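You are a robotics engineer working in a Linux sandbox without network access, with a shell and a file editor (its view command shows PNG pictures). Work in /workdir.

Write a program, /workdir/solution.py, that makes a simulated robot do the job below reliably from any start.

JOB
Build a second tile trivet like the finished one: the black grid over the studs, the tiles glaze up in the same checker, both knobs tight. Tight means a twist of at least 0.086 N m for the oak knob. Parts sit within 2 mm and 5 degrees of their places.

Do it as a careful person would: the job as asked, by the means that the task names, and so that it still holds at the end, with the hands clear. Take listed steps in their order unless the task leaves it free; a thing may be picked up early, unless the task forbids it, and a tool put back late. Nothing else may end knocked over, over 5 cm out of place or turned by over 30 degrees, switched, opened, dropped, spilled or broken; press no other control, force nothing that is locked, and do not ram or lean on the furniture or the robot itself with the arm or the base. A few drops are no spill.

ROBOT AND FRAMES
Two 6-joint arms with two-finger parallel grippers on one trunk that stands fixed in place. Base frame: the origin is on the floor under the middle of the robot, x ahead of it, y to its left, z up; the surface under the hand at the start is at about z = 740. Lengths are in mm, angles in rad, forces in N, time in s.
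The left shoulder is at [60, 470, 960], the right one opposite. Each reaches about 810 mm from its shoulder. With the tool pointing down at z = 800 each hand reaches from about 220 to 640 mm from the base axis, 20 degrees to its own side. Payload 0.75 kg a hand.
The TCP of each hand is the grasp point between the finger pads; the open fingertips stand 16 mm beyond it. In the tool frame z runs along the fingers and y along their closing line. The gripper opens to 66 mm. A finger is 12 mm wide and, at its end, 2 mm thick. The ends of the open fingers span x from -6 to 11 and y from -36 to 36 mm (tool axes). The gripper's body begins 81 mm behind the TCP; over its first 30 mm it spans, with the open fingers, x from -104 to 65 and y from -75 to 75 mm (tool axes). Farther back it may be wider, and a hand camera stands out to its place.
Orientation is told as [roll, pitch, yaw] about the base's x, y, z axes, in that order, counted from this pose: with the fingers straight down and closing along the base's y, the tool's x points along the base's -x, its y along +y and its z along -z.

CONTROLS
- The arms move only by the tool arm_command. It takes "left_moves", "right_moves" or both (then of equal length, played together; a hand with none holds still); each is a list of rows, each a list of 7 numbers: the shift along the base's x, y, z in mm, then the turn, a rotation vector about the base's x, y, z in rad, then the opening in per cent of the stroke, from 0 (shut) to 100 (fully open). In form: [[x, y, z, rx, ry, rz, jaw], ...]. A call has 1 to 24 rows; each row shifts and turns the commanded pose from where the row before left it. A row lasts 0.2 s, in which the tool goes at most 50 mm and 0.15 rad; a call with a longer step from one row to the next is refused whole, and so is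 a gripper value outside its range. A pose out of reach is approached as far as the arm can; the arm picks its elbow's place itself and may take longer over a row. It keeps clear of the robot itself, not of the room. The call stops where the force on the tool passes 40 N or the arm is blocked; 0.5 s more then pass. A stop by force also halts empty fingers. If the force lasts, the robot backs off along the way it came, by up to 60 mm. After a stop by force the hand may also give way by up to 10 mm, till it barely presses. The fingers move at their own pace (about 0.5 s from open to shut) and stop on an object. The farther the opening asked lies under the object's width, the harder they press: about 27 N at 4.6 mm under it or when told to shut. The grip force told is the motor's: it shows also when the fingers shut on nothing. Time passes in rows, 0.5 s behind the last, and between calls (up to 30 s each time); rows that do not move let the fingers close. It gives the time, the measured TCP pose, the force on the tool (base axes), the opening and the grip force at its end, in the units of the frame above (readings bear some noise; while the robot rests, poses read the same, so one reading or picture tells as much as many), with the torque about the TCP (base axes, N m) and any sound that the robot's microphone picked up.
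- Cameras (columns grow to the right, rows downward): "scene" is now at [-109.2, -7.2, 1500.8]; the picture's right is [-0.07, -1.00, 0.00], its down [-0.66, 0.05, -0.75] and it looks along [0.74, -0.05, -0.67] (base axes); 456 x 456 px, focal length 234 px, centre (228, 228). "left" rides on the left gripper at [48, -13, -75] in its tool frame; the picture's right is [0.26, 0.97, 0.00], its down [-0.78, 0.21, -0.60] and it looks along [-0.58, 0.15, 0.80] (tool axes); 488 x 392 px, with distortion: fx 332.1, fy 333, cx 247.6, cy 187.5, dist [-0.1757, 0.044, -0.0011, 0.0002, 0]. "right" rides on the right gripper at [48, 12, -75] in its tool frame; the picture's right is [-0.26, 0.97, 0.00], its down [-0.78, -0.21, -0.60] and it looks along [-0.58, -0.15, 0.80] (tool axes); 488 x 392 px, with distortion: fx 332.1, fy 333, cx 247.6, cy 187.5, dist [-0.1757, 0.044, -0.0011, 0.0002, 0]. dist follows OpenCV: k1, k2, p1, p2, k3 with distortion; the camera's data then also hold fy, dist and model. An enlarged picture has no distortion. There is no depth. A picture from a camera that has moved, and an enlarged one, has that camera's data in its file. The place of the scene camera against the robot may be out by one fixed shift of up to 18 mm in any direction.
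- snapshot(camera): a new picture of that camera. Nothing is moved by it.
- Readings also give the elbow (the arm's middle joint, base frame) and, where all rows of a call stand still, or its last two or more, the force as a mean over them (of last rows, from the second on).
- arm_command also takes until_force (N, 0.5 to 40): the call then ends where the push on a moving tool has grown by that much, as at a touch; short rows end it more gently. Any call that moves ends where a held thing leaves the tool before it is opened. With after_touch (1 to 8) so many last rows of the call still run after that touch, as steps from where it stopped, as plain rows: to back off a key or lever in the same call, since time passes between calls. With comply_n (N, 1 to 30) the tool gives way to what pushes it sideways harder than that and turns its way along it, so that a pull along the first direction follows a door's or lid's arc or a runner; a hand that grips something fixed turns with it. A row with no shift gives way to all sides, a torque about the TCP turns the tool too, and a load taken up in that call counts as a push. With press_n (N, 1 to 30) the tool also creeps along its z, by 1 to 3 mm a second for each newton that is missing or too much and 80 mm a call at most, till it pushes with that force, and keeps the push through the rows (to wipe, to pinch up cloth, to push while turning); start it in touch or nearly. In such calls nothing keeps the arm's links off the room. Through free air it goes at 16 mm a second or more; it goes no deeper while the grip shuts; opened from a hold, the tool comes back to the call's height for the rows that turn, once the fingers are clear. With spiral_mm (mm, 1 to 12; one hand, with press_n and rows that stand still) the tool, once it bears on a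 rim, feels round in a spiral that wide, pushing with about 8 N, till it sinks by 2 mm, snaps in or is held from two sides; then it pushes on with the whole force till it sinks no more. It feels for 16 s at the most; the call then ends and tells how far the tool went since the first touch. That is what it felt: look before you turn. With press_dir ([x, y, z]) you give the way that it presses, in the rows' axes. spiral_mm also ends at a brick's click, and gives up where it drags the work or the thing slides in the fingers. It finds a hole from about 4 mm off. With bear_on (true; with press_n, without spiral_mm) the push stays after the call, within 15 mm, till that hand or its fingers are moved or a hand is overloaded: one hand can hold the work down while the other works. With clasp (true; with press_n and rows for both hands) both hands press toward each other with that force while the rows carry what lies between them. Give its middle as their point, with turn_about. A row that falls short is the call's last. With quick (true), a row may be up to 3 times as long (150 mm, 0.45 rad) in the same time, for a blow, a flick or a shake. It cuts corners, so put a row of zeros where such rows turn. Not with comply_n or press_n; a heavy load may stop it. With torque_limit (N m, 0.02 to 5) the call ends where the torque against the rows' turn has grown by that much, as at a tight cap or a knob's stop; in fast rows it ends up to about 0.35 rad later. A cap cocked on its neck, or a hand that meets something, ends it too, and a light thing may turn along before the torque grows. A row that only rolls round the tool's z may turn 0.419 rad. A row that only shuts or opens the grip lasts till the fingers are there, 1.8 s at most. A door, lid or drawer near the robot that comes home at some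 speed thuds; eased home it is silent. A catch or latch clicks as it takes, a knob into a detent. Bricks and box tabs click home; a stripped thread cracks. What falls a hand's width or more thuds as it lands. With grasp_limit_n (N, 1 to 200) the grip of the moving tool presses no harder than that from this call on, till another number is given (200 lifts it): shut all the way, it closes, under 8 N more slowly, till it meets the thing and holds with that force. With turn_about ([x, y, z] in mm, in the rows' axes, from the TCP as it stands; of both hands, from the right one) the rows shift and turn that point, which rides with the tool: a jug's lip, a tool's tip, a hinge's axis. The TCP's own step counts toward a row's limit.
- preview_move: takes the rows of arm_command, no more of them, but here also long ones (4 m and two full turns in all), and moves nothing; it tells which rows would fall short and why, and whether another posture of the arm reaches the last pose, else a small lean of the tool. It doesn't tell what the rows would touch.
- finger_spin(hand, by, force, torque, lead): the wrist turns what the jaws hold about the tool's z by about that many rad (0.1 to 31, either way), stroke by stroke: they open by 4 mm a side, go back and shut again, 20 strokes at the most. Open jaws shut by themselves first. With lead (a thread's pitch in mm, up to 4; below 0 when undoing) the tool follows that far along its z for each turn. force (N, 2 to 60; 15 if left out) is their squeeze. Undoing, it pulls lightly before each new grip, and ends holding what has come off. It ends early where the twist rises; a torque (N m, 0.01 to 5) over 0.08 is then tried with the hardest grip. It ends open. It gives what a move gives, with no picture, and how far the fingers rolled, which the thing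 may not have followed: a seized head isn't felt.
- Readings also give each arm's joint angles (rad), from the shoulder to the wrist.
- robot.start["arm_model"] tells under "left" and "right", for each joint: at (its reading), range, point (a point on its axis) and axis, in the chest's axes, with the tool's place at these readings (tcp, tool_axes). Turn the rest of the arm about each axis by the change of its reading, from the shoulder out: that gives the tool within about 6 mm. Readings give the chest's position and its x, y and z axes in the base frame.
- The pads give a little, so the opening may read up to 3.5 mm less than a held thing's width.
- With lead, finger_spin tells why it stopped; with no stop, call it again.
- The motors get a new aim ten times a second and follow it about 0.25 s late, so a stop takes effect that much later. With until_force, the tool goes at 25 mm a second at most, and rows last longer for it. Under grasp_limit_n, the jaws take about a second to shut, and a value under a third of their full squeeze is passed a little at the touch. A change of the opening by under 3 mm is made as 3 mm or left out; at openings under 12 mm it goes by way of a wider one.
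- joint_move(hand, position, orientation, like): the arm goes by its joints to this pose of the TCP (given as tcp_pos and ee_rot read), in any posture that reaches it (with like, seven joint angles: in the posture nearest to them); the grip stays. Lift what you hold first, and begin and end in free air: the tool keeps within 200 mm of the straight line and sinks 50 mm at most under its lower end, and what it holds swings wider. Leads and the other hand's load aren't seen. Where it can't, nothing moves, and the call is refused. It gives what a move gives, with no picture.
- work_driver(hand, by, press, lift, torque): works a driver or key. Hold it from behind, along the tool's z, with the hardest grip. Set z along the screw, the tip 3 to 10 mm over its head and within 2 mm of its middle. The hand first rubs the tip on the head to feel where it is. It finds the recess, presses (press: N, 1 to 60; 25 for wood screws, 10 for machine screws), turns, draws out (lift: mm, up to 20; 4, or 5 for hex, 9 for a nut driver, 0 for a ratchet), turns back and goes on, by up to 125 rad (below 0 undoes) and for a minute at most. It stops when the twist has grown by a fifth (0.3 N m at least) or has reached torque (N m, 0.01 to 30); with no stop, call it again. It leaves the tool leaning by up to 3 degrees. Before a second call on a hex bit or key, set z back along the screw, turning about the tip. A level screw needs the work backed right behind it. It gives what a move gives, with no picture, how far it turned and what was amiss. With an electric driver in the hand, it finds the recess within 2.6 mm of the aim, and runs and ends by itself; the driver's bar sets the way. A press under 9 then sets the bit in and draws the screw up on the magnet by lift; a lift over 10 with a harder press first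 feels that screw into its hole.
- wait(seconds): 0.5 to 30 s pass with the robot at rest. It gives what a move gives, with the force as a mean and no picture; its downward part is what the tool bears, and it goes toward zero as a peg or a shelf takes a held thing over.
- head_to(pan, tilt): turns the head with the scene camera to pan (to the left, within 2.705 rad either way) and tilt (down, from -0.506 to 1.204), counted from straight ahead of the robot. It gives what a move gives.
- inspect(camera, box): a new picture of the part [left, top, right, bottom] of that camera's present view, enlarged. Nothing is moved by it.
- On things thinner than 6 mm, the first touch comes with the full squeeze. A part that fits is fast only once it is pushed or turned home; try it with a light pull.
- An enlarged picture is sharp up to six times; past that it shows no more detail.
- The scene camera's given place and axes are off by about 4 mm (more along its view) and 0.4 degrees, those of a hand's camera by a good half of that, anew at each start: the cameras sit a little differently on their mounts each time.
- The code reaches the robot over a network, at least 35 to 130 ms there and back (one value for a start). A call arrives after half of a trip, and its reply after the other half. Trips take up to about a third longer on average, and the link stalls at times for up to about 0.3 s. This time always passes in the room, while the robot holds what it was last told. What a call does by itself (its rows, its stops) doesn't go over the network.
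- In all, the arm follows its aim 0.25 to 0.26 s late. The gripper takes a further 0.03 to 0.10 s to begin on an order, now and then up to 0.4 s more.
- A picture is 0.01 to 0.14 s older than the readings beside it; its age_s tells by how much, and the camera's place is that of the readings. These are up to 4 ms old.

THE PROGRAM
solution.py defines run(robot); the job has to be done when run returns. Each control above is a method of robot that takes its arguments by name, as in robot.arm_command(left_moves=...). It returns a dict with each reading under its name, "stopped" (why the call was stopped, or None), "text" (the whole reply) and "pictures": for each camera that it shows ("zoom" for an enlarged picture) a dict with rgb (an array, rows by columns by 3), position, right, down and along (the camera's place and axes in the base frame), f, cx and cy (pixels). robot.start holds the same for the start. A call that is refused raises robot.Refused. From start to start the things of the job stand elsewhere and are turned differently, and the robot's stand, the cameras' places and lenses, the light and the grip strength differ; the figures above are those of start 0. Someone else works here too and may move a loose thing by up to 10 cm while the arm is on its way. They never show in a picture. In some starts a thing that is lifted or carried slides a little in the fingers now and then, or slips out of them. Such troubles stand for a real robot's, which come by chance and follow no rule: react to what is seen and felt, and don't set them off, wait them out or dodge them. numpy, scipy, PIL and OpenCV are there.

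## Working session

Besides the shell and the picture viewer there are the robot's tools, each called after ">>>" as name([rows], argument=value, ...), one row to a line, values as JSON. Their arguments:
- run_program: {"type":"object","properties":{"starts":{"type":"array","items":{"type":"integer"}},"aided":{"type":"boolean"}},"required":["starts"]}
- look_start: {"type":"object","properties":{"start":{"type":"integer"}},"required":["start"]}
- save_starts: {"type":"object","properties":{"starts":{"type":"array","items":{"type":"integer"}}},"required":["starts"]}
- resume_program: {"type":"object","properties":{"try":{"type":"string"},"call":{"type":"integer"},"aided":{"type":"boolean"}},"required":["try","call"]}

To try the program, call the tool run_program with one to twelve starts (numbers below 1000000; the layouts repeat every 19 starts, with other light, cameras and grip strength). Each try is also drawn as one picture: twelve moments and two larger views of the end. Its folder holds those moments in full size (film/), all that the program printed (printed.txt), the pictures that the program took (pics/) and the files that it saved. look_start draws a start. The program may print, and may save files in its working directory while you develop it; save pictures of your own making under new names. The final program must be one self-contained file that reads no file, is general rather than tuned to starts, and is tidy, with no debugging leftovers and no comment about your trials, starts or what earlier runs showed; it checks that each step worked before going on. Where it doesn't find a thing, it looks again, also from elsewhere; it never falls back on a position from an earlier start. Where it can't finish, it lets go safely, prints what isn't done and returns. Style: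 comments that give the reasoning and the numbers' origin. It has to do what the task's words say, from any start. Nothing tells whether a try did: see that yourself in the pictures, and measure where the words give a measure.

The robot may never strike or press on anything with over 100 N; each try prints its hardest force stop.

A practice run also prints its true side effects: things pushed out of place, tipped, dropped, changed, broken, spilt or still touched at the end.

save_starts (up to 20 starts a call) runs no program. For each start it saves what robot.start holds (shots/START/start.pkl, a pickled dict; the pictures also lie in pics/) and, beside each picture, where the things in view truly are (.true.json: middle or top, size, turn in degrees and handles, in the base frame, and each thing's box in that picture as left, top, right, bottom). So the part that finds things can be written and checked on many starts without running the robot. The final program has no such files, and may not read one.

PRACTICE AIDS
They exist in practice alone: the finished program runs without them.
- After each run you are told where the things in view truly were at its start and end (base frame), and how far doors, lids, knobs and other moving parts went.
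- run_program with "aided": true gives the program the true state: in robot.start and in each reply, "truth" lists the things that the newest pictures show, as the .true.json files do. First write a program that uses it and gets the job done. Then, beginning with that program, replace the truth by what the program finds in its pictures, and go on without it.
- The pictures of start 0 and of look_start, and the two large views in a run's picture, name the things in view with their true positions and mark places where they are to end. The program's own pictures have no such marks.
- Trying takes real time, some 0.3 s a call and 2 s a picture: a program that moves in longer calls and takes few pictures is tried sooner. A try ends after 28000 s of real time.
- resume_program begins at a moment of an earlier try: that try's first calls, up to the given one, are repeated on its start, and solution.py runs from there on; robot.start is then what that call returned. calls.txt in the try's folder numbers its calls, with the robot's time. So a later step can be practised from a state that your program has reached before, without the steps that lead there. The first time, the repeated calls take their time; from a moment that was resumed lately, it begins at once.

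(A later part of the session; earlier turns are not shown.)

View /workdir/v/b.png

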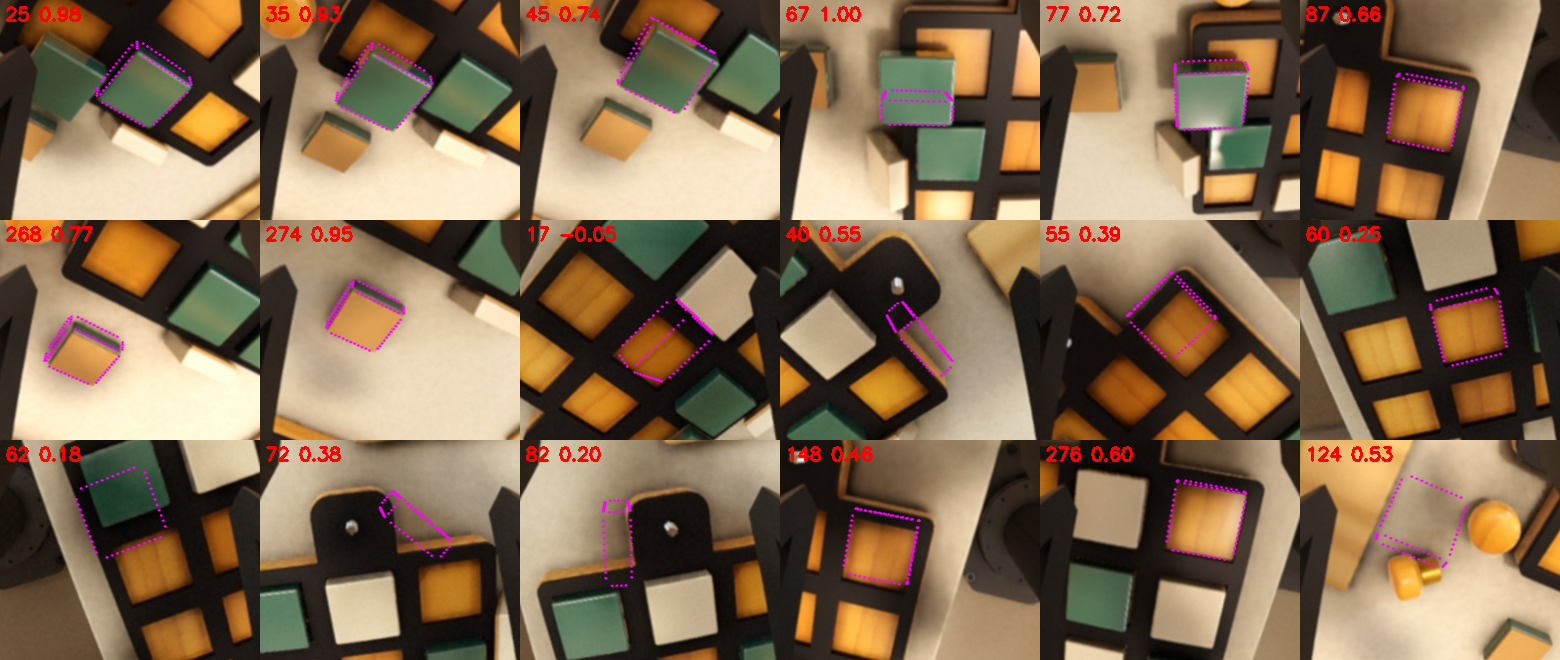

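```bash
cd /workdir && wc -l dev/*.py && cat dev/a_geom.py dev/b_shapes.py
```

```text
   100 dev/a_geom.py
   170 dev/b_shapes.py
    33 dev/base.py
   220 dev/c_view.py
   100 dev/d_belief.py
    20 dev/e1.py
    22 dev/e2.py
    30 dev/e3.py
    34 dev/e4.py
    81 dev/e5.py
   280 dev/e_arm.py
   265 dev/f_survey.py
   133 dev/g_grasp.py
   701 dev/h_job.py
    24 dev/kin.py
    63 dev/vis0.py
    32 dev/x_drop.py
    12 dev/x_grid.py
    11 dev/x_knob.py
    12 dev/x_look.py
     1 dev/x_ref.py
    14 dev/x_tile.py
     3 dev/x_true.py
   128 dev/z_log.py
  2489 total
from collections import namedtuple
from functools import lru_cache

import cv2
import numpy as np
from scipy.spatial import ConvexHull
from scipy.spatial.transform import Rotation

# ---------------------------------------------------------------- geometry
# Poses are 4x4 matrices in mm; a twist is [shift, rotation vector].

AHEAD, LEFT, UP = np.eye(3)
QUARTER = np.pi / 2
FINGERS_DOWN = np.diag([-1.0, 1.0, -1.0])   # the tool's axes at roll = pitch = yaw = 0


def rot(vector):
    return Rotation.from_rotvec(vector).as_matrix()


def rotvec(matrix):
    return Rotation.from_matrix(matrix).as_rotvec()


def pose(position=(0, 0, 0), axes=None):
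    T = np.eye(4)
    T[:3, 3] = position
    if axes is not None:
        T[:3, :3] = axes
    return T


def flat_pose(x, y, z, yaw):
    return pose((x, y, z), rot(UP * yaw))


def inv(T):
    return pose(-T[:3, :3].T @ T[:3, 3], T[:3, :3].T)


def apply(T, points):
    return np.asarray(points, float) @ T[:3, :3].T + T[:3, 3]


def nudged(T, twist):
    """T shifted, and turned about its own origin, by a twist in the outer axes."""
    return pose(T[:3, 3] + twist[:3], rot(twist[3:]) @ T[:3, :3])


def raised(T, height):
    return pose(T[:3, 3] + UP * height, T[:3, :3])


def twist_between(A, B):
    """The twist that nudges A into B."""
    return np.r_[B[:3, 3] - A[:3, 3], rotvec(B[:3, :3] @ A[:3, :3].T)]


def spun(angle):
    return pose(axes=rot(UP * angle))


def bearing(v):
    return np.arctan2(v[1], v[0])


def yaw_of(T):
    return bearing(T[:3, 0])


def tilt_of(T):
    return np.arccos(np.clip(T[2, 2], -1, 1))


def wrap(angle, period=2 * np.pi):
    return (angle + period / 2) % period - period / 2


def norm(v):
    return np.linalg.norm(v, axis=-1)


def unit(v):
    return v / np.maximum(norm(v), 1e-9)[..., None]


def dot(a, b):
    return (a * b).sum(-1)


def skew(v):
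    return np.cross(np.eye(3), v)


def square_up(axes):
    """The rotation nearest to axes that were told with few decimals."""
    u, _, vt = np.linalg.svd(axes)
    return u @ vt


# ---------------------------------------------------------------- the parts
# Sizes in mm, measured in enlarged pictures. A part's frame lies in the middle of its
# underside, with z up and x along its length.

TABLE = 740.0            # height of the table top; the filter bends the robot's errors round it
BOARD = 9.0              # thickness of the two boards on which the parts are laid out
RAILS = 21.0             # height over the table at which the grid lies on its board
BODY, LENGTH, TAB = 171.5, 251.0, 47.8     # plinth and grid: square body, length and width over the tabs
PLINTH_TOP = 20.0
STUD_X, STUD = 107.0, 17.0                # the studs' distance from the middle, and their length
GRID_TOP, PITCH, POCKET = 5.7, 56.1, 41.3
STUD_END = STUD - GRID_TOP
TILE, TILE_TOP = 39.8, 13.7
HEAD_RADIUS, STEM_RADIUS, STEM_TOP, KNOB_TOP = 14.8, 8.8, 16.2, 32.3
FINGERTIP = np.array([3.6, 0.0, 16.0])     # middle between the fingers' ends, in the tool's frame
POCKETS = frozenset((i, j) for i in (-1, 0, 1) for j in (-1, 0, 1))


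class Shape:
    """A rigid shape: samples along its rounded edges, and convex solids that fill it.

    tint weighs the logarithms of red, green and blue so that the shape scores higher than
    what lies round it; None where no such weighing exists.
    """

    def __init__(self, tint, narrowest, glazed=False):
        self.tint, self.narrowest, self.glazed = tint, narrowest, glazed
        self.samples = np.zeros((0, 11))     # core point, both faces' normals, radius, solid
        self.solids, self.corners = [], []

    def add_solid(self, corners):
        self.corners.append(np.array(corners, float))
        self.solids.append(np.unique(ConvexHull(corners).equations.round(6), axis=0))

    def add_block(self, x0, x1, half_width, height):
        self.add_solid([(x, y, z) for x in (x0, x1) for y in (-half_width, half_width)
                        for z in (0, height)])

    def add_edge(self, start, end, face, other_face, radius, count):
        """An edge of the latest solid, told by where its two faces would meet unrounded."""
        share = (np.arange(count)[:, None] + 0.5) / count
        points = (1 - share) * start + share * end - radius * (np.asarray(face) + other_face)
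        rest = np.r_[face, other_face, radius, len(self.solids) - 1]
        self.samples = np.vstack([self.samples, np.c_[points, np.tile(rest, (count, 1))]])

    def add_wall(self, middle, normal, width, height, radius, step):
        """The upper and lower edge of an upright wall."""
        along = np.cross(UP, normal) * width / 2
        for z, face in ((0, -UP), (height, UP)):
            self.add_edge(middle - along + UP * z, middle + along + UP * z, face, normal, radius,
                          max(2, round(width / step)))

    def outline(self, eye):
        """Edge samples that face the eye: point, tangent, way out, whether it is a silhouette, solid."""
        core, face, other = np.split(self.samples[:, :9], 3, axis=1)
        ray, tangent = unit(eye - core), unit(np.cross(face, other))
        slant = np.c_[dot(face, ray), dot(other, ray)]
        facing = slant > 0
        rim = facing[:, 0] != facing[:, 1]
        out = unit(np.cross(tangent, ray))
        out *= np.sign(dot(out, face + other))[:, None]
        points = core + self.samples[:, 9:10] * np.where(rim[:, None], out, unit(face + other))
        keep = rim | (facing.all(1) & self.glazed)
        rim &= (slant.max(1) > 0.3) | (not self.glazed)     # at a grazing angle, glaze mirrors what is beside it
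        return points[keep], tangent[keep], out[keep], rim[keep], self.samples[keep, 10]

    def gap(self, points):
        """About how far the nearest of these points lies outside the shape."""
        return min((points @ planes[:, :3].T + planes[:, 3]).max(1).min() for planes in self.solids)

    def hides(self, points, eye, own=None):
        """Which points' rays to the eye pass through the shape (but for each point's own solid)."""
        hidden = np.zeros(len(points), bool)
        for index, planes in enumerate(self.solids):
            # The top is lowered a little, so that what rests on it stays in view.
            depth = points @ planes[:, :3].T + planes[:, 3] + 0.7 * planes[:, 2] - 0.2
            slope = (eye - points) @ planes[:, :3].T + 1e-12
            enter = np.where(slope < 0, -depth / slope, 0).max(1)
            leave = np.where(slope > 0, -depth / slope, 1).min(1)
            hidden |= (np.maximum(enter, 0) < leave) & (own != index)
        return hidden


SIDES = [AHEAD, LEFT, -AHEAD, -LEFT]
ORANGE, GREEN, BLACK, BRIGHT = (0.0, 1.0, -1.0), (-1.0, 1.0, 0.0), (-0.4, -0.2, 0.0), (0.0, 0.2, 0.4)


def plate_shape(tint, narrowest, height, radius, pockets=()):
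    """The plinth or the grid. The walls are told without their rounded corners."""
    shape = Shape(tint, narrowest)
    shape.add_block(-BODY / 2, BODY / 2, BODY / 2, height)
    for s in (-1, 1):
        shape.add_wall(s * LEFT * BODY / 2, s * LEFT, BODY - 16, height, radius, 6)
        for t in (-1, 1):
            shape.add_wall(np.array([s * BODY / 2, t * (BODY + TAB - 4) / 4, 0]), s * AHEAD,
                           (BODY - TAB) / 2 - 12, height, radius, 6)
    for i, j in pockets:
        for side in SIDES:
            shape.add_wall(np.array([i, j, 0]) * PITCH - side * POCKET / 2, side, POCKET - 6,
                           height, radius, 4)
    for s in (-1, 1):
        shape.add_block(s * BODY / 2, s * LENGTH / 2, TAB / 2, height)
        shape.add_wall(s * AHEAD * LENGTH / 2, s * AHEAD, TAB - 24, height, radius, 4)
        for t in (-1, 1):
            shape.add_wall(np.array([s * (BODY + LENGTH - 16) / 4, t * TAB / 2, 0]), t * LEFT,
                           (LENGTH - BODY) / 2 - 16, height, radius, 5)
    return shape


@lru_cache(None)
def grid_shape(empty):
    """The grid with these pockets empty. Beside a tile, a pocket's wall is black on black and is left out."""
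    return plate_shape(BLACK, PITCH - POCKET, GRID_TOP, 0.3, sorted(empty))


def tile_shape(tint):
    shape = Shape(tint, TILE, glazed=True)
    shape.add_block(-TILE / 2, TILE / 2, TILE / 2, TILE_TOP)
    for side, neighbour in zip(SIDES, SIDES[1:] + SIDES[:1]):
        shape.add_wall(side * TILE / 2, side, TILE - 6, TILE_TOP, 0.5, 3)
        corner = (side + neighbour) * TILE / 2
        shape.add_edge(corner + 2 * UP, corner + (TILE_TOP - 2) * UP, side, neighbour, 0.6, 4)
    return shape


def turned_shape(tint, cylinders):
    """Upright cylinders, each told by its radius, its ends' heights and its rims (height, face, rounding)."""
    shape = Shape(tint, 2 * cylinders[0][0])
    round_about = [rot(UP * a) @ AHEAD for a in np.arange(32) * np.pi / 16]
    for radius, low, high, rims in cylinders:
        shape.add_solid([way * radius + UP * z for way in round_about[::2] for z in (low, high)])
        for z, face, rounding in rims:
            for way in round_about:
                shape.add_edge(way * radius + UP * z, way * radius + UP * z, face, way, rounding, 1)
        # A cylinder's flank is four edges, each rounded with the whole radius.
        for side, neighbour in zip(SIDES, SIDES[1:] + SIDES[:1]):
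            corner = (side + neighbour) * radius
            shape.add_edge(corner + UP * (low + 2), corner + UP * (high - 3), side, neighbour, radius, 4)
    return shape


def finger_section(opening, side, back):
    """Corners of a finger's cross-section, so far back from its tip, in the tool's frame."""
    far, near = -1.35 - 0.353 * back, 8.5 + 0.202 * back
    inner, outer = opening / 2 + 0.095 * back, opening / 2 + 2.15 + 0.426 * back
    return np.array([(x, side * y, FINGERTIP[2] - back)
                     for x, y in ((far, inner), (near, inner), (near, outer), (far, outer))])


def fingers_shape(opening):
    """The last 24 mm of both fingers, where their edges are straight."""
    shape = Shape(BLACK, 10.0)
    for side in (-1, 1):
        tip, root = finger_section(opening, side, 0), finger_section(opening, side, 24)
        shape.add_solid(np.vstack([tip, root]))
        faces = [-side * unit(np.cross(root[k] - tip[k], tip[k - 1] - tip[k])) for k in range(4)]
        for k in range(4):
            shape.add_edge(0.9 * tip[k] + 0.1 * root[k], root[k], faces[k], faces[k - 3], 0.0, 12)
        shape.add_edge(tip[0] + AHEAD, tip[1] - AHEAD, faces[1], UP, 0.0, 8)
    return shape


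PLINTH_SHAPE = plate_shape(ORANGE, TAB, PLINTH_TOP, 1.5)
GRID_SHAPE = grid_shape(POCKETS)
TILE_SHAPES = {'green': tile_shape(GREEN), 'cream': tile_shape(None)}
KNOB_SHAPE = turned_shape(ORANGE, [(STEM_RADIUS, 0, STEM_TOP, [(0, -UP, 0.5)]),
                                   (HEAD_RADIUS, STEM_TOP, KNOB_TOP, [(STEM_TOP, -UP, 1.5), (KNOB_TOP, UP, 5.5)])])
STUD_SHAPE = turned_shape(BRIGHT, [(3.0, 0, STUD_END, [(STUD_END, UP, 0.7)])])     # as much as shows over the grid
```

```bash
cd /workdir && cat dev/c_view.py dev/d_belief.py
```

```text
# ---------------------------------------------------------------- pictures

OUT_OF_VIEW = -1.0      # the support of a fit where too little of the shape shows to tell


class View:
    """One picture with its lens."""

    def __init__(self, picture):
        axes = np.array([picture['right'], picture['down'], picture['along']]).T
        self.told = pose(picture['position'], square_up(axes))
        self.focal = np.array([picture['f'], picture.get('fy', picture['f'])])
        self.centre = np.array([picture['cx'], picture['cy']]) - 0.5   # OpenCV counts from pixel middles
        self.lens = picture.get('dist')
        self.colour = cv2.GaussianBlur(picture['rgb'].astype(np.float32), (0, 0), 0.7)
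        self.log = np.log(self.colour + 10)     # the 10 keeps the grain of black things small
        self.free = np.zeros(self.colour.shape[:2], np.uint8)
        self.free[3:-3, 3:-3] = 1

    def pixels(self, points):
        depth = np.maximum(points[..., 2], 1.0)
        x, y = points[..., 0] / depth, points[..., 1] / depth
        if self.lens is not None:
            k1, k2, p1, p2, k3 = self.lens
            r = x * x + y * y
            gain = 1 + r * (k1 + r * (k2 + r * k3))
            x, y = (x * gain + 2 * p1 * x * y + p2 * (r + 2 * x * x),
                    y * gain + 2 * p2 * x * y + p1 * (r + 2 * y * y))
        return np.clip(np.stack([x, y], -1) * self.focal + self.centre, -9000, 9000)

    def cover(self, points, margin):
        """Leave out what a convex thing with these corners covers."""
        hull = cv2.convexHull(self.pixels(points).round().astype(np.int32))
        cv2.fillConvexPoly(self.free, hull, 0)
        cv2.polylines(self.free, [hull], True, 0, 2 * margin)


def sample(image, pixels, method=cv2.INTER_LINEAR):
    """The image at a table of pixels."""
    return cv2.remap(image, pixels.astype(np.float32), None, method, borderMode=cv2.BORDER_REPLICATE)


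def difference(step):
    """The size of a step in colour. Hue counts more than brightness, which shadows change too."""
    grey = step.mean(-1, keepdims=True)
    return norm(grey + 2.5 * (step - grey))


class Outline:
    """What a camera should see of a shape that stands at the pose T in the camera's frame."""

    def __init__(self, view, shape, T, others):
        eye = inv(T)[:3, 3]
        points, tangent, out, rim, own = shape.outline(eye)
        shown = ~shape.hides(points, eye, own)
        for other, place in others:
            into = inv(place) @ T
            shown &= ~other.hides(apply(into, points), apply(into, eye))
        self.lever, tangent, out = (v[shown] @ T[:3, :3].T for v in (points, tangent, out))
        self.rim = rim[shown]
        points = self.lever + T[:3, 3]
        self.pixels = view.pixels(points)
        lens = np.stack([view.pixels(points + 0.01 * way) - self.pixels for way in np.eye(3)], -1) / 0.01
        self.tangent = unit(np.einsum('nij,nj->ni', lens, tangent))
        self.normal = self.tangent @ [[0, 1], [-1, 0]]
        self.normal *= np.sign(np.einsum('ni,nij,nj->n', self.normal, lens, out))[:, None]
        pull = np.einsum('ni,nij->nj', self.normal, lens)
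        self.slope = np.c_[pull, np.cross(self.lever, pull)]   # pixels outward per unit of twist


def contrast(view, shape, pixels, normal, rim, reach):
    """For each trial (a row of pixels), how well its edges part the shape from its surroundings."""
    low = np.clip(pixels.min((0, 1)) - 3 * reach, 0, np.array(view.free.shape[::-1]) - 1).astype(int)
    high = np.maximum(pixels.max((0, 1)) + 3 * reach, low + 1).astype(int)
    image = view.log[low[1]:high[1], low[0]:high[0]]
    image = cv2.GaussianBlur(image if shape.tint is None else image @ np.float32(shape.tint), (0, 0), reach / 3)
    step = sample(image, pixels - low - reach * normal) - sample(image, pixels - low + reach * normal)
    score = np.tanh(difference(step) / 0.2) if shape.tint is None else np.tanh(step / 0.4) * rim
    return (score * sample(view.free, pixels, cv2.INTER_NEAREST)).mean(1)


def search(view, shape, T, spread, others):
    """A rough pose: try many poses within the spread, keep the best, narrow down, and repeat."""
    random = np.random.default_rng(0)
    root = np.linalg.cholesky(spread)
    mean, width = np.zeros(6), 1.3 * np.eye(6)
    for _ in range(12):
        centre = nudged(T, root @ mean)
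        seen = Outline(view, shape, centre, others)
        if len(seen.pixels) < 8:
            break
        doubt = np.median(norm(seen.slope @ root @ width))
        if doubt < 1.0:
            break
        trials = mean + random.standard_normal((500, 6)) @ width.T
        twists = (trials - mean) @ root.T
        few = slice(None, None, 1 + len(seen.pixels) // 160)
        points = seen.lever[few] @ rot(-twists[:, 3:]) + (centre[:3, 3] + twists[:, :3])[:, None]
        reach = np.clip(0.7 * doubt, 2.0, max(2.0, 0.3 * shape.narrowest * view.focal[0] / T[2, 3]))
        score = contrast(view, shape, view.pixels(points), seen.normal[few], seen.rim[few], reach)
        best = trials[np.argsort(0.004 * dot(trials, trials) - score)[:30]]
        mean, width = best.mean(0), np.linalg.cholesky(np.cov(best.T) + 0.05 * width @ width.T)
    return nudged(T, root @ mean)


def find_edges(view, shape, seen, reach):
    """Along each sample's normal: how far off the likeliest edge lies, and how much it counts."""
    steps = np.arange(-2 * reach - 1, 2 * reach + 1.1, 0.5)
    line = seen.pixels[:, None] + steps[:, None] * seen.normal[:, None]
    profile = sum(sample(view.colour, line + k * seen.tangent[:, None], cv2.INTER_CUBIC)
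                  for k in (-3, -1.5, 0, 1.5, 3)) / 5
    strength = difference(profile[:, 2:] - profile[:, :-2])
    before, here, after = strength[:, :-2], strength[:, 1:-1], strength[:, 2:]
    # Grain makes steps of about 2 levels a pixel; from 10 on an edge is a plain one.
    worth = (here >= before) * (here > after) * here ** 2 / (here ** 2 + 6.0 ** 2)
    if shape.tint is not None:
        tinted = np.log(np.maximum(profile, 0) + 10) @ shape.tint
        # The tint falls across the shape's outline, but hardly across a shadow's.
        worth *= np.where(seen.rim[:, None], np.clip((tinted[:, :-4] - tinted[:, 4:]) / 0.05, 0.2, 1.0), 1.0)
    rows = np.arange(len(worth))
    k = (worth * np.exp(-0.5 * (steps[2:-2] / reach) ** 2)).argmax(1)
    a, b, c = before[rows, k], here[rows, k], after[rows, k]
    offset = steps[k + 2] + np.clip(0.25 * (a - c) / np.minimum(a - 2 * b + c, -1e-6), -0.25, 0.25)
    free = sample(view.free, seen.pixels[:, None], cv2.INTER_NEAREST)[:, 0] > 0
    return offset, worth[rows, k] * free, free


def match(view, shape, T, spread, others):
    """Fit a shape's edges to a picture, starting from the pose T with the covariance spread.

    Gives the pose, its covariance and its support: the share of the outline in view that lies on edges.
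    """
    fitted, prior = search(view, shape, T, spread, others), np.linalg.inv(spread)
    for reach in (3.0, 3.0, 2.0, 1.5, 1.5):
        seen = Outline(view, shape, fitted, others)
        if len(seen.pixels) < 12:
            return T, spread, OUT_OF_VIEW
        offset, worth, free = find_edges(view, shape, seen, reach)
        if free.sum() < 12:
            return T, spread, OUT_OF_VIEW
        # A crease is a soft change of shade, less sure than a silhouette. Samples on one edge share
        # their errors, so that many of them count as about 30 with half a pixel of noise each.
        weight = np.where(seen.rim, 1.0, 0.25) * free
        trust = worth * weight * min(1.0, 30 / free.sum()) / 0.5 ** 2
        twist, back = np.zeros(6), twist_between(fitted, T)
        for _ in range(4):
            miss = offset - seen.slope @ twist
            weighted = seen.slope.T * (trust / (1 + (miss / (0.4 * reach)) ** 2))
            information = weighted @ seen.slope + prior
            twist = np.linalg.solve(information, weighted @ offset + prior @ back)
        fitted = nudged(fitted, twist)
    near = abs(miss) < max(1.0, 0.5 * view.focal[0] / fitted[2, 3])     # the shapes are true to half a mm
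    support = np.average(np.minimum(2 * worth, 1) * near, weights=weight)
    return fitted, np.linalg.inv(information), support


Sighting = namedtuple('Sighting', 'shape pose support')


def try_pose(view, eye, shape, T, sigmas, others=()):
    """Match a shape near the pose T in the picture of a camera at eye; all in the base frame."""
    into = inv(eye)
    turn = np.kron(np.eye(2), into[:3, :3])
    fitted, _, support = match(view, shape, into @ T, turn @ np.diag(np.square(sigmas)) @ turn.T,
                               [(other.shape, into @ other.pose) for other in others])
    return Sighting(shape, eye @ fitted, support)


def tipped(angle, count, period=2 * np.pi):
    """Axes that are tipped over by an angle, in so many directions."""
    return [rot(UP * period * k / count) @ rot(LEFT * angle) for k in range(count)]


# Ways to stand, the likeliest first: the axes to try, the doubt in their tilt and yaw, and a bonus.
# A knob stands on its stem, rocks on its dome, or lies on the rims of its head and stem.
KNOB_STANCES = [([np.eye(3)], 0.005, 0.01, 0.18), (tipped(np.pi, 1), 0.1, 0.01, 0.03), (tipped(1.3, 8), 0.12, 0.25, 0.0)]
# A tile lies flat or leans from a board to the table; once it has fallen, it may stand on edge or lean steeply.
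TILE_STANCES = [(tipped(0, 3, QUARTER), 0.005, 0.2, 0.07), (tipped(0.3, 12), 0.1, 0.2, 0.0),
                (tipped(QUARTER, 6, np.pi), 0.01, 0.2, 0.03), (tipped(0.7, 12) + tipped(1.15, 12), 0.15, 0.2, -0.04)]


def best_stance(view, eye, shape, stances, middles, others=(), doubt=4.0, judge=lambda seen: seen):
    """Find how a tile or knob stands whose middle lies within about so many mm of one of these points."""
    tries = []
    for group, tilt, yaw, bonus in stances:
        for start in (pose(middle, axes) @ pose(-centre_of(shape)) for middle in middles for axes in group):
            seen = try_pose(view, eye, shape, start, lying(doubt, yaw, doubt, tilt), others)
            if tilt_of(seen.pose) >= 0.6 * tilt_of(start):      # else it is an earlier stance again
                seen = judge(seen)
                tries.append((seen.support + bonus, seen))
        score, best = max(tries, key=lambda entry: entry[0])
        if score > 0.93:
            break
    return best


def stances_of(shape):
    return KNOB_STANCES if shape is KNOB_SHAPE else TILE_STANCES


def centre_of(shape):
    return UP * (KNOB_TOP if shape is KNOB_SHAPE else TILE_TOP) / 2


def middle_of(part):
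    return apply(part.pose, centre_of(part.shape))


def facing(part, way):
    """A tile's outline is the same either way up: this is the one with its glaze toward that way."""
    if part.shape is KNOB_SHAPE or part.pose[:3, 2] @ way > 0:
        return part
    return part._replace(pose=part.pose @ pose(UP * TILE_TOP, rot(LEFT * np.pi)))


def upright(part):
    """Whether a part can go to its place in one grasp: the hand leans by half a radian at the most."""
    return tilt_of(part.pose) < 0.55


# ---------------------------------------------------------------- what is known where

class Belief:
    """A Kalman filter over the errors of all frames: the arms' joints, the cameras and the parts.

    Every picture of a part ties that part to a camera, so that the joints' offsets, which put a
    hand several degrees off its readings, come out along with the places of the parts.
    """

    def __init__(self):
        self.frames, self.cov = [], np.zeros((0, 0))

    def add(self, frame, sigmas):
        """Enter a frame; gives the place of its errors in the filter."""
        self.frames.append(frame)
        self.cov = np.pad(self.cov, (0, len(sigmas)))
        span = slice(len(self.cov) - len(sigmas), len(self.cov))
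        self.blur(span, sigmas)
        return span

    def blur(self, span, sigmas, keep=1.0):
        """Add doubt to some errors, after keeping only a share of what they were."""
        self.cov[span] *= keep
        self.cov[:, span] *= keep
        self.cov[span, span] += np.diag(np.square(sigmas))

    def relation(self, camera, part):
        """The part's pose in the camera's frame, and how the errors twist it."""
        C, T = camera.pose, part.pose
        shift, turn = np.split(part.motion() - camera.motion(), 2)
        back = C[:3, :3].T
        return inv(C) @ T, np.vstack([back @ (shift - skew(T[:3, 3]) @ turn), back @ turn])

    def measure(self, camera, part, fitted, fitted_cov):
        """Take over a fit that was made with this filter's own spread as its prior."""
        _, slope = self.relation(camera, part)
        spread = slope @ self.cov @ slope.T
        gain = self.cov @ slope.T @ np.linalg.inv(spread)
        for _ in range(3):      # a large correction is not quite linear
            errors = gain @ twist_between(inv(camera.pose) @ part.pose, fitted)
            for frame in self.frames:
                frame.correct(errors[frame.span])
        self.cov -= gain @ (spread - fitted_cov) @ gain.T
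        self.cov = (self.cov + self.cov.T) / 2


class Body:
    """A camera or a part: a frame that stands in the room or rides on another."""

    def __init__(self, belief, local, sigmas, parent=None, shape=None):
        self.belief, self.local, self.parent, self.shape = belief, local, parent, shape
        self.span = belief.add(self, sigmas)

    @property
    def pose(self):
        return self.local if self.parent is None else self.parent.pose @ self.local

    @property
    def position(self):
        return self.pose[:3, 3]

    def correct(self, twist):
        self.local = nudged(self.local, twist)

    def motion(self):
        """How each error in the filter shifts (at the base's origin) and turns this frame."""
        if self.parent is None:
            axes, motion = np.eye(3), np.zeros((6, len(self.belief.cov)))
        else:
            axes, motion = self.parent.pose[:3, :3], self.parent.motion()
        motion[:, self.span] = np.block([[axes, skew(self.position) @ axes], [0 * axes, axes]])
        return motion

    def put(self, T, sigmas, parent=None):
        """Start anew from the pose T, riding on parent; the sigmas count in the parent's axes."""
        self.parent, self.local = parent, T if parent is None else inv(parent.pose) @ T
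        self.belief.blur(self.span, sigmas, keep=0.0)

    def loosen(self, sigmas):
        self.belief.blur(self.span, sigmas)

    def fit(self, view, camera, others=()):
        """Match this part in a picture, where the others may hide it; nothing is taken over yet."""
        T, slope = self.belief.relation(camera, self)
        blockers = [(other.shape, inv(camera.pose) @ other.pose) for other in others if other is not self]
        return match(view, self.shape, T, slope @ self.belief.cov @ slope.T, blockers)

    def see(self, view, camera, others=(), needed=0.55):
        """Match this part in a picture and take the fit over, if enough of the outline lies on edges."""
        fitted, cov, self.support = self.fit(view, camera, others)
        if self.support >= needed:
            self.belief.measure(camera, self, fitted, cov)
        return self.support >= needed


def lying(shift, yaw, height=0.3, tilt=0.002):
    """The sigmas of something that lies on a level surface."""
    return [shift, shift, height, tilt, tilt, yaw]
```

```bash
cd /workdir && cat dev/e_arm.py
```

```text
# ---------------------------------------------------------------- an arm

JOINTS = [0, 1, 3, 4, 5, 6]     # the readings list a seventh joint that never moves
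OPEN, WRIST = 66.0, 200.0       # the jaws' stroke; from the wrist's middle to the TCP
# Friction lets each motor's aim move by about so much (rad) to either side before its joint follows.
PLAY = np.array([2.5, 11.0, 7.0, 1.5, 1.5, 1.5]) / 1000
# Mid-way through that play, the aim lies about so far from the joint, which the arm's weight pulls down.
SAG = np.array([0.0, -15.0, -6.0, 0.0, 0.0, 0.0]) / 1000
# The share of a joint's error (rad) that changes with the posture.
PASSING = np.array([1.5, 2.5, 2.5, 3.0, 3.0, 3.0]) / 1000


class Trouble(Exception):
    """A step did not work."""


class Arm:
    """One arm with its gripper and camera. Poses are true ones, as far as the filter knows them."""

    def __init__(self, robot, belief, side):
        self.robot, self.belief, self.side = robot, belief, side
        model, chest = robot.start['arm_model'][side], np.array(robot.start['chest position'])
        self.zero, self.limits = np.array(model['at'])[JOINTS], np.array(model['range'])[JOINTS]
        self.pivots, self.axes = np.array(model['point'])[JOINTS] + chest, unit(np.array(model['axis'])[JOINTS])
        self.home = pose(model['tcp'] + chest, square_up(np.array(model['tool_axes']).T))
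        self.sense = np.sign(self.axes[5] @ self.home[:3, 2])       # the two arms mirror each other
        self.steady, self.passing = np.zeros(6), np.zeros(6)
        self.span = belief.add(self, np.r_[[0.03] * 6, PASSING])
        self.joints = self.zero
        # The elbow is kept 0.4 rad short of straight, and the wrist bent, away from the singular postures.
        self.usable = self.limits + (0.1, -0.1)
        self.usable[1, 1] += 0.06
        self.usable[2, 0], self.usable[4, 0] = 0.6, 0.25
        self.read(robot.start)
        self.aim, self.heading = self.joints.copy(), np.zeros(6)
        self.sag = SAG
        self.jaw = OPEN
        self.mount = inv(self.reading) @ View(robot.start['pictures'][side]).told
        self.camera = Body(belief, self.mount, [2.0] * 3 + [0.003] * 3, self)

    # ---- kinematics

    def forward(self, joints):
        """The tool's pose, and its twist for a turn of each joint."""
        T, axes, pivots = np.eye(4), [], []
        for axis, pivot, turn in zip(self.axes, self.pivots, rot(self.axes * (joints - self.zero)[:, None])):
            axes.append(T[:3, :3] @ axis)
            pivots.append(apply(T, pivot))
            T = T @ pose(pivot - turn @ pivot, turn)
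        T = T @ self.home
        return T, np.hstack([np.cross(axes, T[:3, 3] - pivots), axes]).T

    def inverse(self, T, near):
        """The joints next to near that bring the tool to T; None where there are none."""
        joints = np.array(near, float)
        for _ in range(40):
            at, slope = self.forward(joints)
            step = np.linalg.lstsq(slope, twist_between(at, T), rcond=1e-7)[0]
            joints += step * min(1.0, 0.4 / max(abs(step).max(), 1e-12))
            if abs(step).max() < 1e-5:
                return joints if norm(twist_between(at, T)) < 0.1 else None
        return None

    def posture(self, T):
        """The readings at which the tool truly stands at T, elbow up; None where it can't."""
        wrist = apply(T, -WRIST * UP) - self.pivots[1]
        if norm(wrist) > 600:
            return None
        seed = self.zero.copy()
        seed[0] += self.axes[0, 2] * wrap(bearing(wrist) - bearing(self.pivots[4] - self.pivots[1]))
        at, slope = self.forward(seed)
        seed[5] += slope[5, 5] * wrap(bearing(T[:3, 1]) - bearing(at[:3, 1]))
        joints = self.inverse(T, seed)
        if joints is None:
            return None
        joints = wrap(joints - self.offsets)
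        return joints if self.margins(joints).min() > 0 else None

    def margins(self, joints):
        return np.minimum(joints - self.usable[:, 0], self.usable[:, 1] - joints)

    def strain(self, *poses):
        """How awkward the worst of these poses is: near 0 with room to spare, 1 at a limit."""
        worst = 0.0
        for T in poses:
            joints = self.posture(T)
            if joints is None:
                return np.inf
            worst = max(worst, np.exp(-self.margins(joints) / 0.15).sum())
        return worst

    def stood_back(self, T, distance):
        """T shifted toward the camera's side, so that the camera looks at T's place slantwise; less far if need be."""
        back = unit(T[:3, 0] * (1, 1, 0))
        options = [nudged(T, np.r_[back * distance * share, 0, 0, 0]) for share in (1.0, 0.7, 0.4)]
        return next((T for T in options if self.strain(T) < 0.8), T)

    # ---- as a frame in the filter

    @property
    def offsets(self):
        return self.steady + self.passing

    @property
    def pose(self):
        return self.forward(self.joints + self.offsets)[0]

    @property
    def position(self):
        return self.pose[:3, 3]

    def correct(self, errors):
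        self.steady, self.passing = self.steady + errors[:6], self.passing + errors[6:]

    def motion(self):
        T, slope = self.forward(self.joints + self.offsets)
        slope[:3] += skew(T[:3, 3]) @ slope[3:]
        motion = np.zeros((6, len(self.belief.cov)))
        motion[:, self.span] = np.hstack([slope, slope])
        return motion

    # ---- readings and pictures

    def read(self, reply):
        side = self.side
        self.width, self.force = reply[side + '_width'], np.array(reply[side + '_ft_force'])
        self.moment = np.array(reply[side + '_moment'])
        axes = Rotation.from_euler('xyz', reply[side + '_ee_rot']).as_matrix() @ FINGERS_DOWN
        self.take_reading(pose(reply[side + '_tcp_pos'], axes), np.array(reply[side + '_joint angles'])[JOINTS])

    def take_reading(self, T, rough):
        # The pose is told more finely than the joints are.
        joints = self.inverse(T, rough)
        joints = rough if joints is None else joints
        way = norm(joints - self.joints)
        keep = np.exp(-way / 0.8 - 0.04 * min(1.0, way / 0.003))
        self.passing *= keep
        self.belief.blur(slice(self.span.start + 6, self.span.stop), PASSING * np.sqrt(1 - keep ** 2), keep)
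        self.reading, self.joints = T, joints

    def look(self, calibrate=False):
        """A new picture, less what the fingers cover. To calibrate, the fingers place the camera first."""
        view = View(self.robot.snapshot(camera=self.side)['pictures'][self.side])
        self.take_reading(view.told @ inv(self.mount), self.joints)
        if calibrate:
            T, slope = self.belief.relation(self.camera, self)
            fitted, cov, support = match(view, fingers_shape(self.width), T, slope @ self.belief.cov @ slope.T, [])
            if support > 0.6:
                self.belief.measure(self.camera, self, fitted, cov)
        for side in (-1, 1):
            finger = [finger_section(self.width, side, back) for back in (0, 15, 30, 45, 55, 62)]
            knuckle = [(x, side * (self.width / 2 + y), z) for x in (-25, 0, 27) for y in (4, 20, 45)
                       for z in (-30, -50)]
            for corners in (np.vstack(finger), knuckle):
                view.cover(apply(inv(self.camera.local), corners), 4)
        return view

    # ---- moving

    def send(self, twists, **options):
        """One call of the arm. Gives why it stopped, if it did."""
        rows = [[*map(float, twist), 100 * self.jaw / OPEN] for twist in twists]
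        reply = self.robot.arm_command(**{self.side + '_moves': rows}, **options)
        self.read(reply)
        if reply['stopped'] or 'press_n' in options:       # then the robot has set the motors' aim by itself
            self.aim, self.heading = self.joints + self.sag, np.zeros(6)
        return reply['stopped']

    def follow(self, way):
        """Run through postures, a row each. The aim leads each joint by its play, whichever way it turns."""
        aims, last = [], self.joints
        for joints in way:
            turning = abs(joints - last) > (0.0015 if len(way) == 1 else 0.0003)
            self.heading = np.where(turning, np.sign(joints - last), self.heading)
            lead = self.sag + self.heading * PLAY
            if not aims:
                aims.append(np.where(turning, last + lead, self.aim))
            aims.append(np.where(turning, joints + lead, aims[-1]))
            last = np.where(turning, joints, last)
        poses = [self.forward(aim)[0] for aim in [self.aim] + aims]
        rows = [twist_between(a, b) for a, b in zip(poses, poses[1:])]
        self.aim = aims[-1]
        for first in range(0, len(rows), 24):
            stopped = self.send(rows[first:first + 24])
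            if stopped:
                raise Trouble(f'the {self.side} arm stopped: {stopped}')

    def way_through(self, poses, pace):
        """Postures along straight lines through these poses, so many mm (or 1/300 rad) a row."""
        way, start, joints = [], self.pose, self.joints + self.offsets
        for T in poses:
            twist = twist_between(start, T)
            count = int(max(norm(twist[:3]), 300 * norm(twist[3:])) / pace) + 1
            for k in range(count):
                joints = self.inverse(nudged(start, twist * (k + 1) / count), joints)
                if joints is None or self.margins(joints - self.offsets).min() < -0.25:
                    raise Trouble(f'the {self.side} arm does not reach')
                way.append(joints - self.offsets)
            start = T
        return way

    def push(self, poses, pace):
        """Go through poses that may lie inside things: the soft joints then press with 1.4 N a mm."""
        self.follow(self.way_through(poses, pace))

    def arrive(self, way):
        """Follow a way through free air, and learn from the miss how far the joints sag here."""
        moved = abs(way[-1] - self.joints) > 0.0015
        self.follow(way)
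        self.sag = np.clip(self.sag + 0.6 * moved * (way[-1] - self.joints), -0.05, 0.05)

    def move(self, T, pace=25.0):
        self.arrive(self.way_through([T], pace))

    def settle(self, T, within, lever=40.0, tries=6):
        """Move to T again and again, till points so far from the fingers are within so many mm."""
        for attempt in range(tries + 1):
            miss = twist_between(self.pose @ pose(FINGERTIP), T @ pose(FINGERTIP))
            if max(norm(miss[:2]) + lever * abs(miss[5]), abs(miss[2]) / 1.5) < within:
                return True
            if attempt < tries:
                self.move(T, 12.0)
                if self.force[2] > 20:      # friction alone shows as 8 N at the most
                    raise Trouble('the hand has come down on something')
        return False

    def travel(self, T, height):
        """Rise till the TCP is at this height, swing over by the joints, and end at T or right above it."""
        here, goal = self.pose, raised(T, max(0.0, height - T[2, 3]))
        start, end = raised(here, max(0.0, height - here[2, 3])), self.posture(goal)
        if end is None:
            raise Trouble(f'the {self.side} arm does not reach')
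        way = self.way_through([start], 20.0)
        first = way[-1]
        sweep = self.forward(first)[1] @ (end - first)
        count = int(max(norm(sweep[:3]) / 22, norm(goal[:3, 3] - start[:3, 3]) / 22, abs(end - first).sum() / 0.11)) + 1
        for share in np.arange(1, count + 1) / count:
            joints = first + share * (end - first) + self.offsets
            at = self.forward(joints)[0]
            level = self.inverse(raised(at, (1 - share) * start[2, 3] + share * goal[2, 3] - at[2, 3]), joints)
            way.append((joints if level is None else level) - self.offsets)
        self.arrive(way)

    @property
    def wrist(self):
        """How far the last joint is turned, counted about the tool's z."""
        return self.sense * self.joints[5]

    def roll(self, angle, **options):
        """Turn about the tool's z, in calls of 3.4 rad at the most. Gives how far the wrist stays behind."""
        goal, count = self.wrist + angle, int(abs(angle) / 0.145) + 1
        rows = [np.r_[0, 0, 0, self.forward(self.aim)[0][:3, 2] * angle / count]] * count
        self.aim = self.aim + np.r_[np.zeros(5), self.sense * angle]
        any(self.send(rows[first:first + 24], **options) for first in range(0, count, 24))
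        return goal - self.wrist

    def grip(self, opening):
        self.jaw = opening
        self.send([np.zeros(6)])

    def relax(self):
        """Take back whatever push the motors' aim still holds."""
        aim = self.joints + self.sag
        twist = twist_between(self.forward(self.aim)[0], self.forward(aim)[0])
        self.aim, self.heading = aim, np.zeros(6)
        self.send([twist / 2] * 2)

    def park(self):
        """Go up, and then to the arm's own side, out of the head camera's way."""
        spot = pose((300, np.sign(self.pivots[0, 1]) * 450, 1100), FINGERS_DOWN)
        if self.reading[2, 3] < TABLE + 150:
            self.send([np.r_[UP * 25, 0, 0, 0]] * int((TABLE + 175 - self.reading[2, 3]) / 25))
        if norm(self.reading[:3, 3] - spot[:3, 3]) > 30:
            like = np.zeros(7)
            like[JOINTS] = self.posture(spot)
            self.read(self.robot.joint_move(hand=self.side, position=spot[:3, 3].tolist(),
                                            orientation=[0.0, 0.0, 0.0], like=like.tolist()))
            self.aim, self.heading, self.sag = self.inverse(spot, self.joints), np.zeros(6), SAG
```

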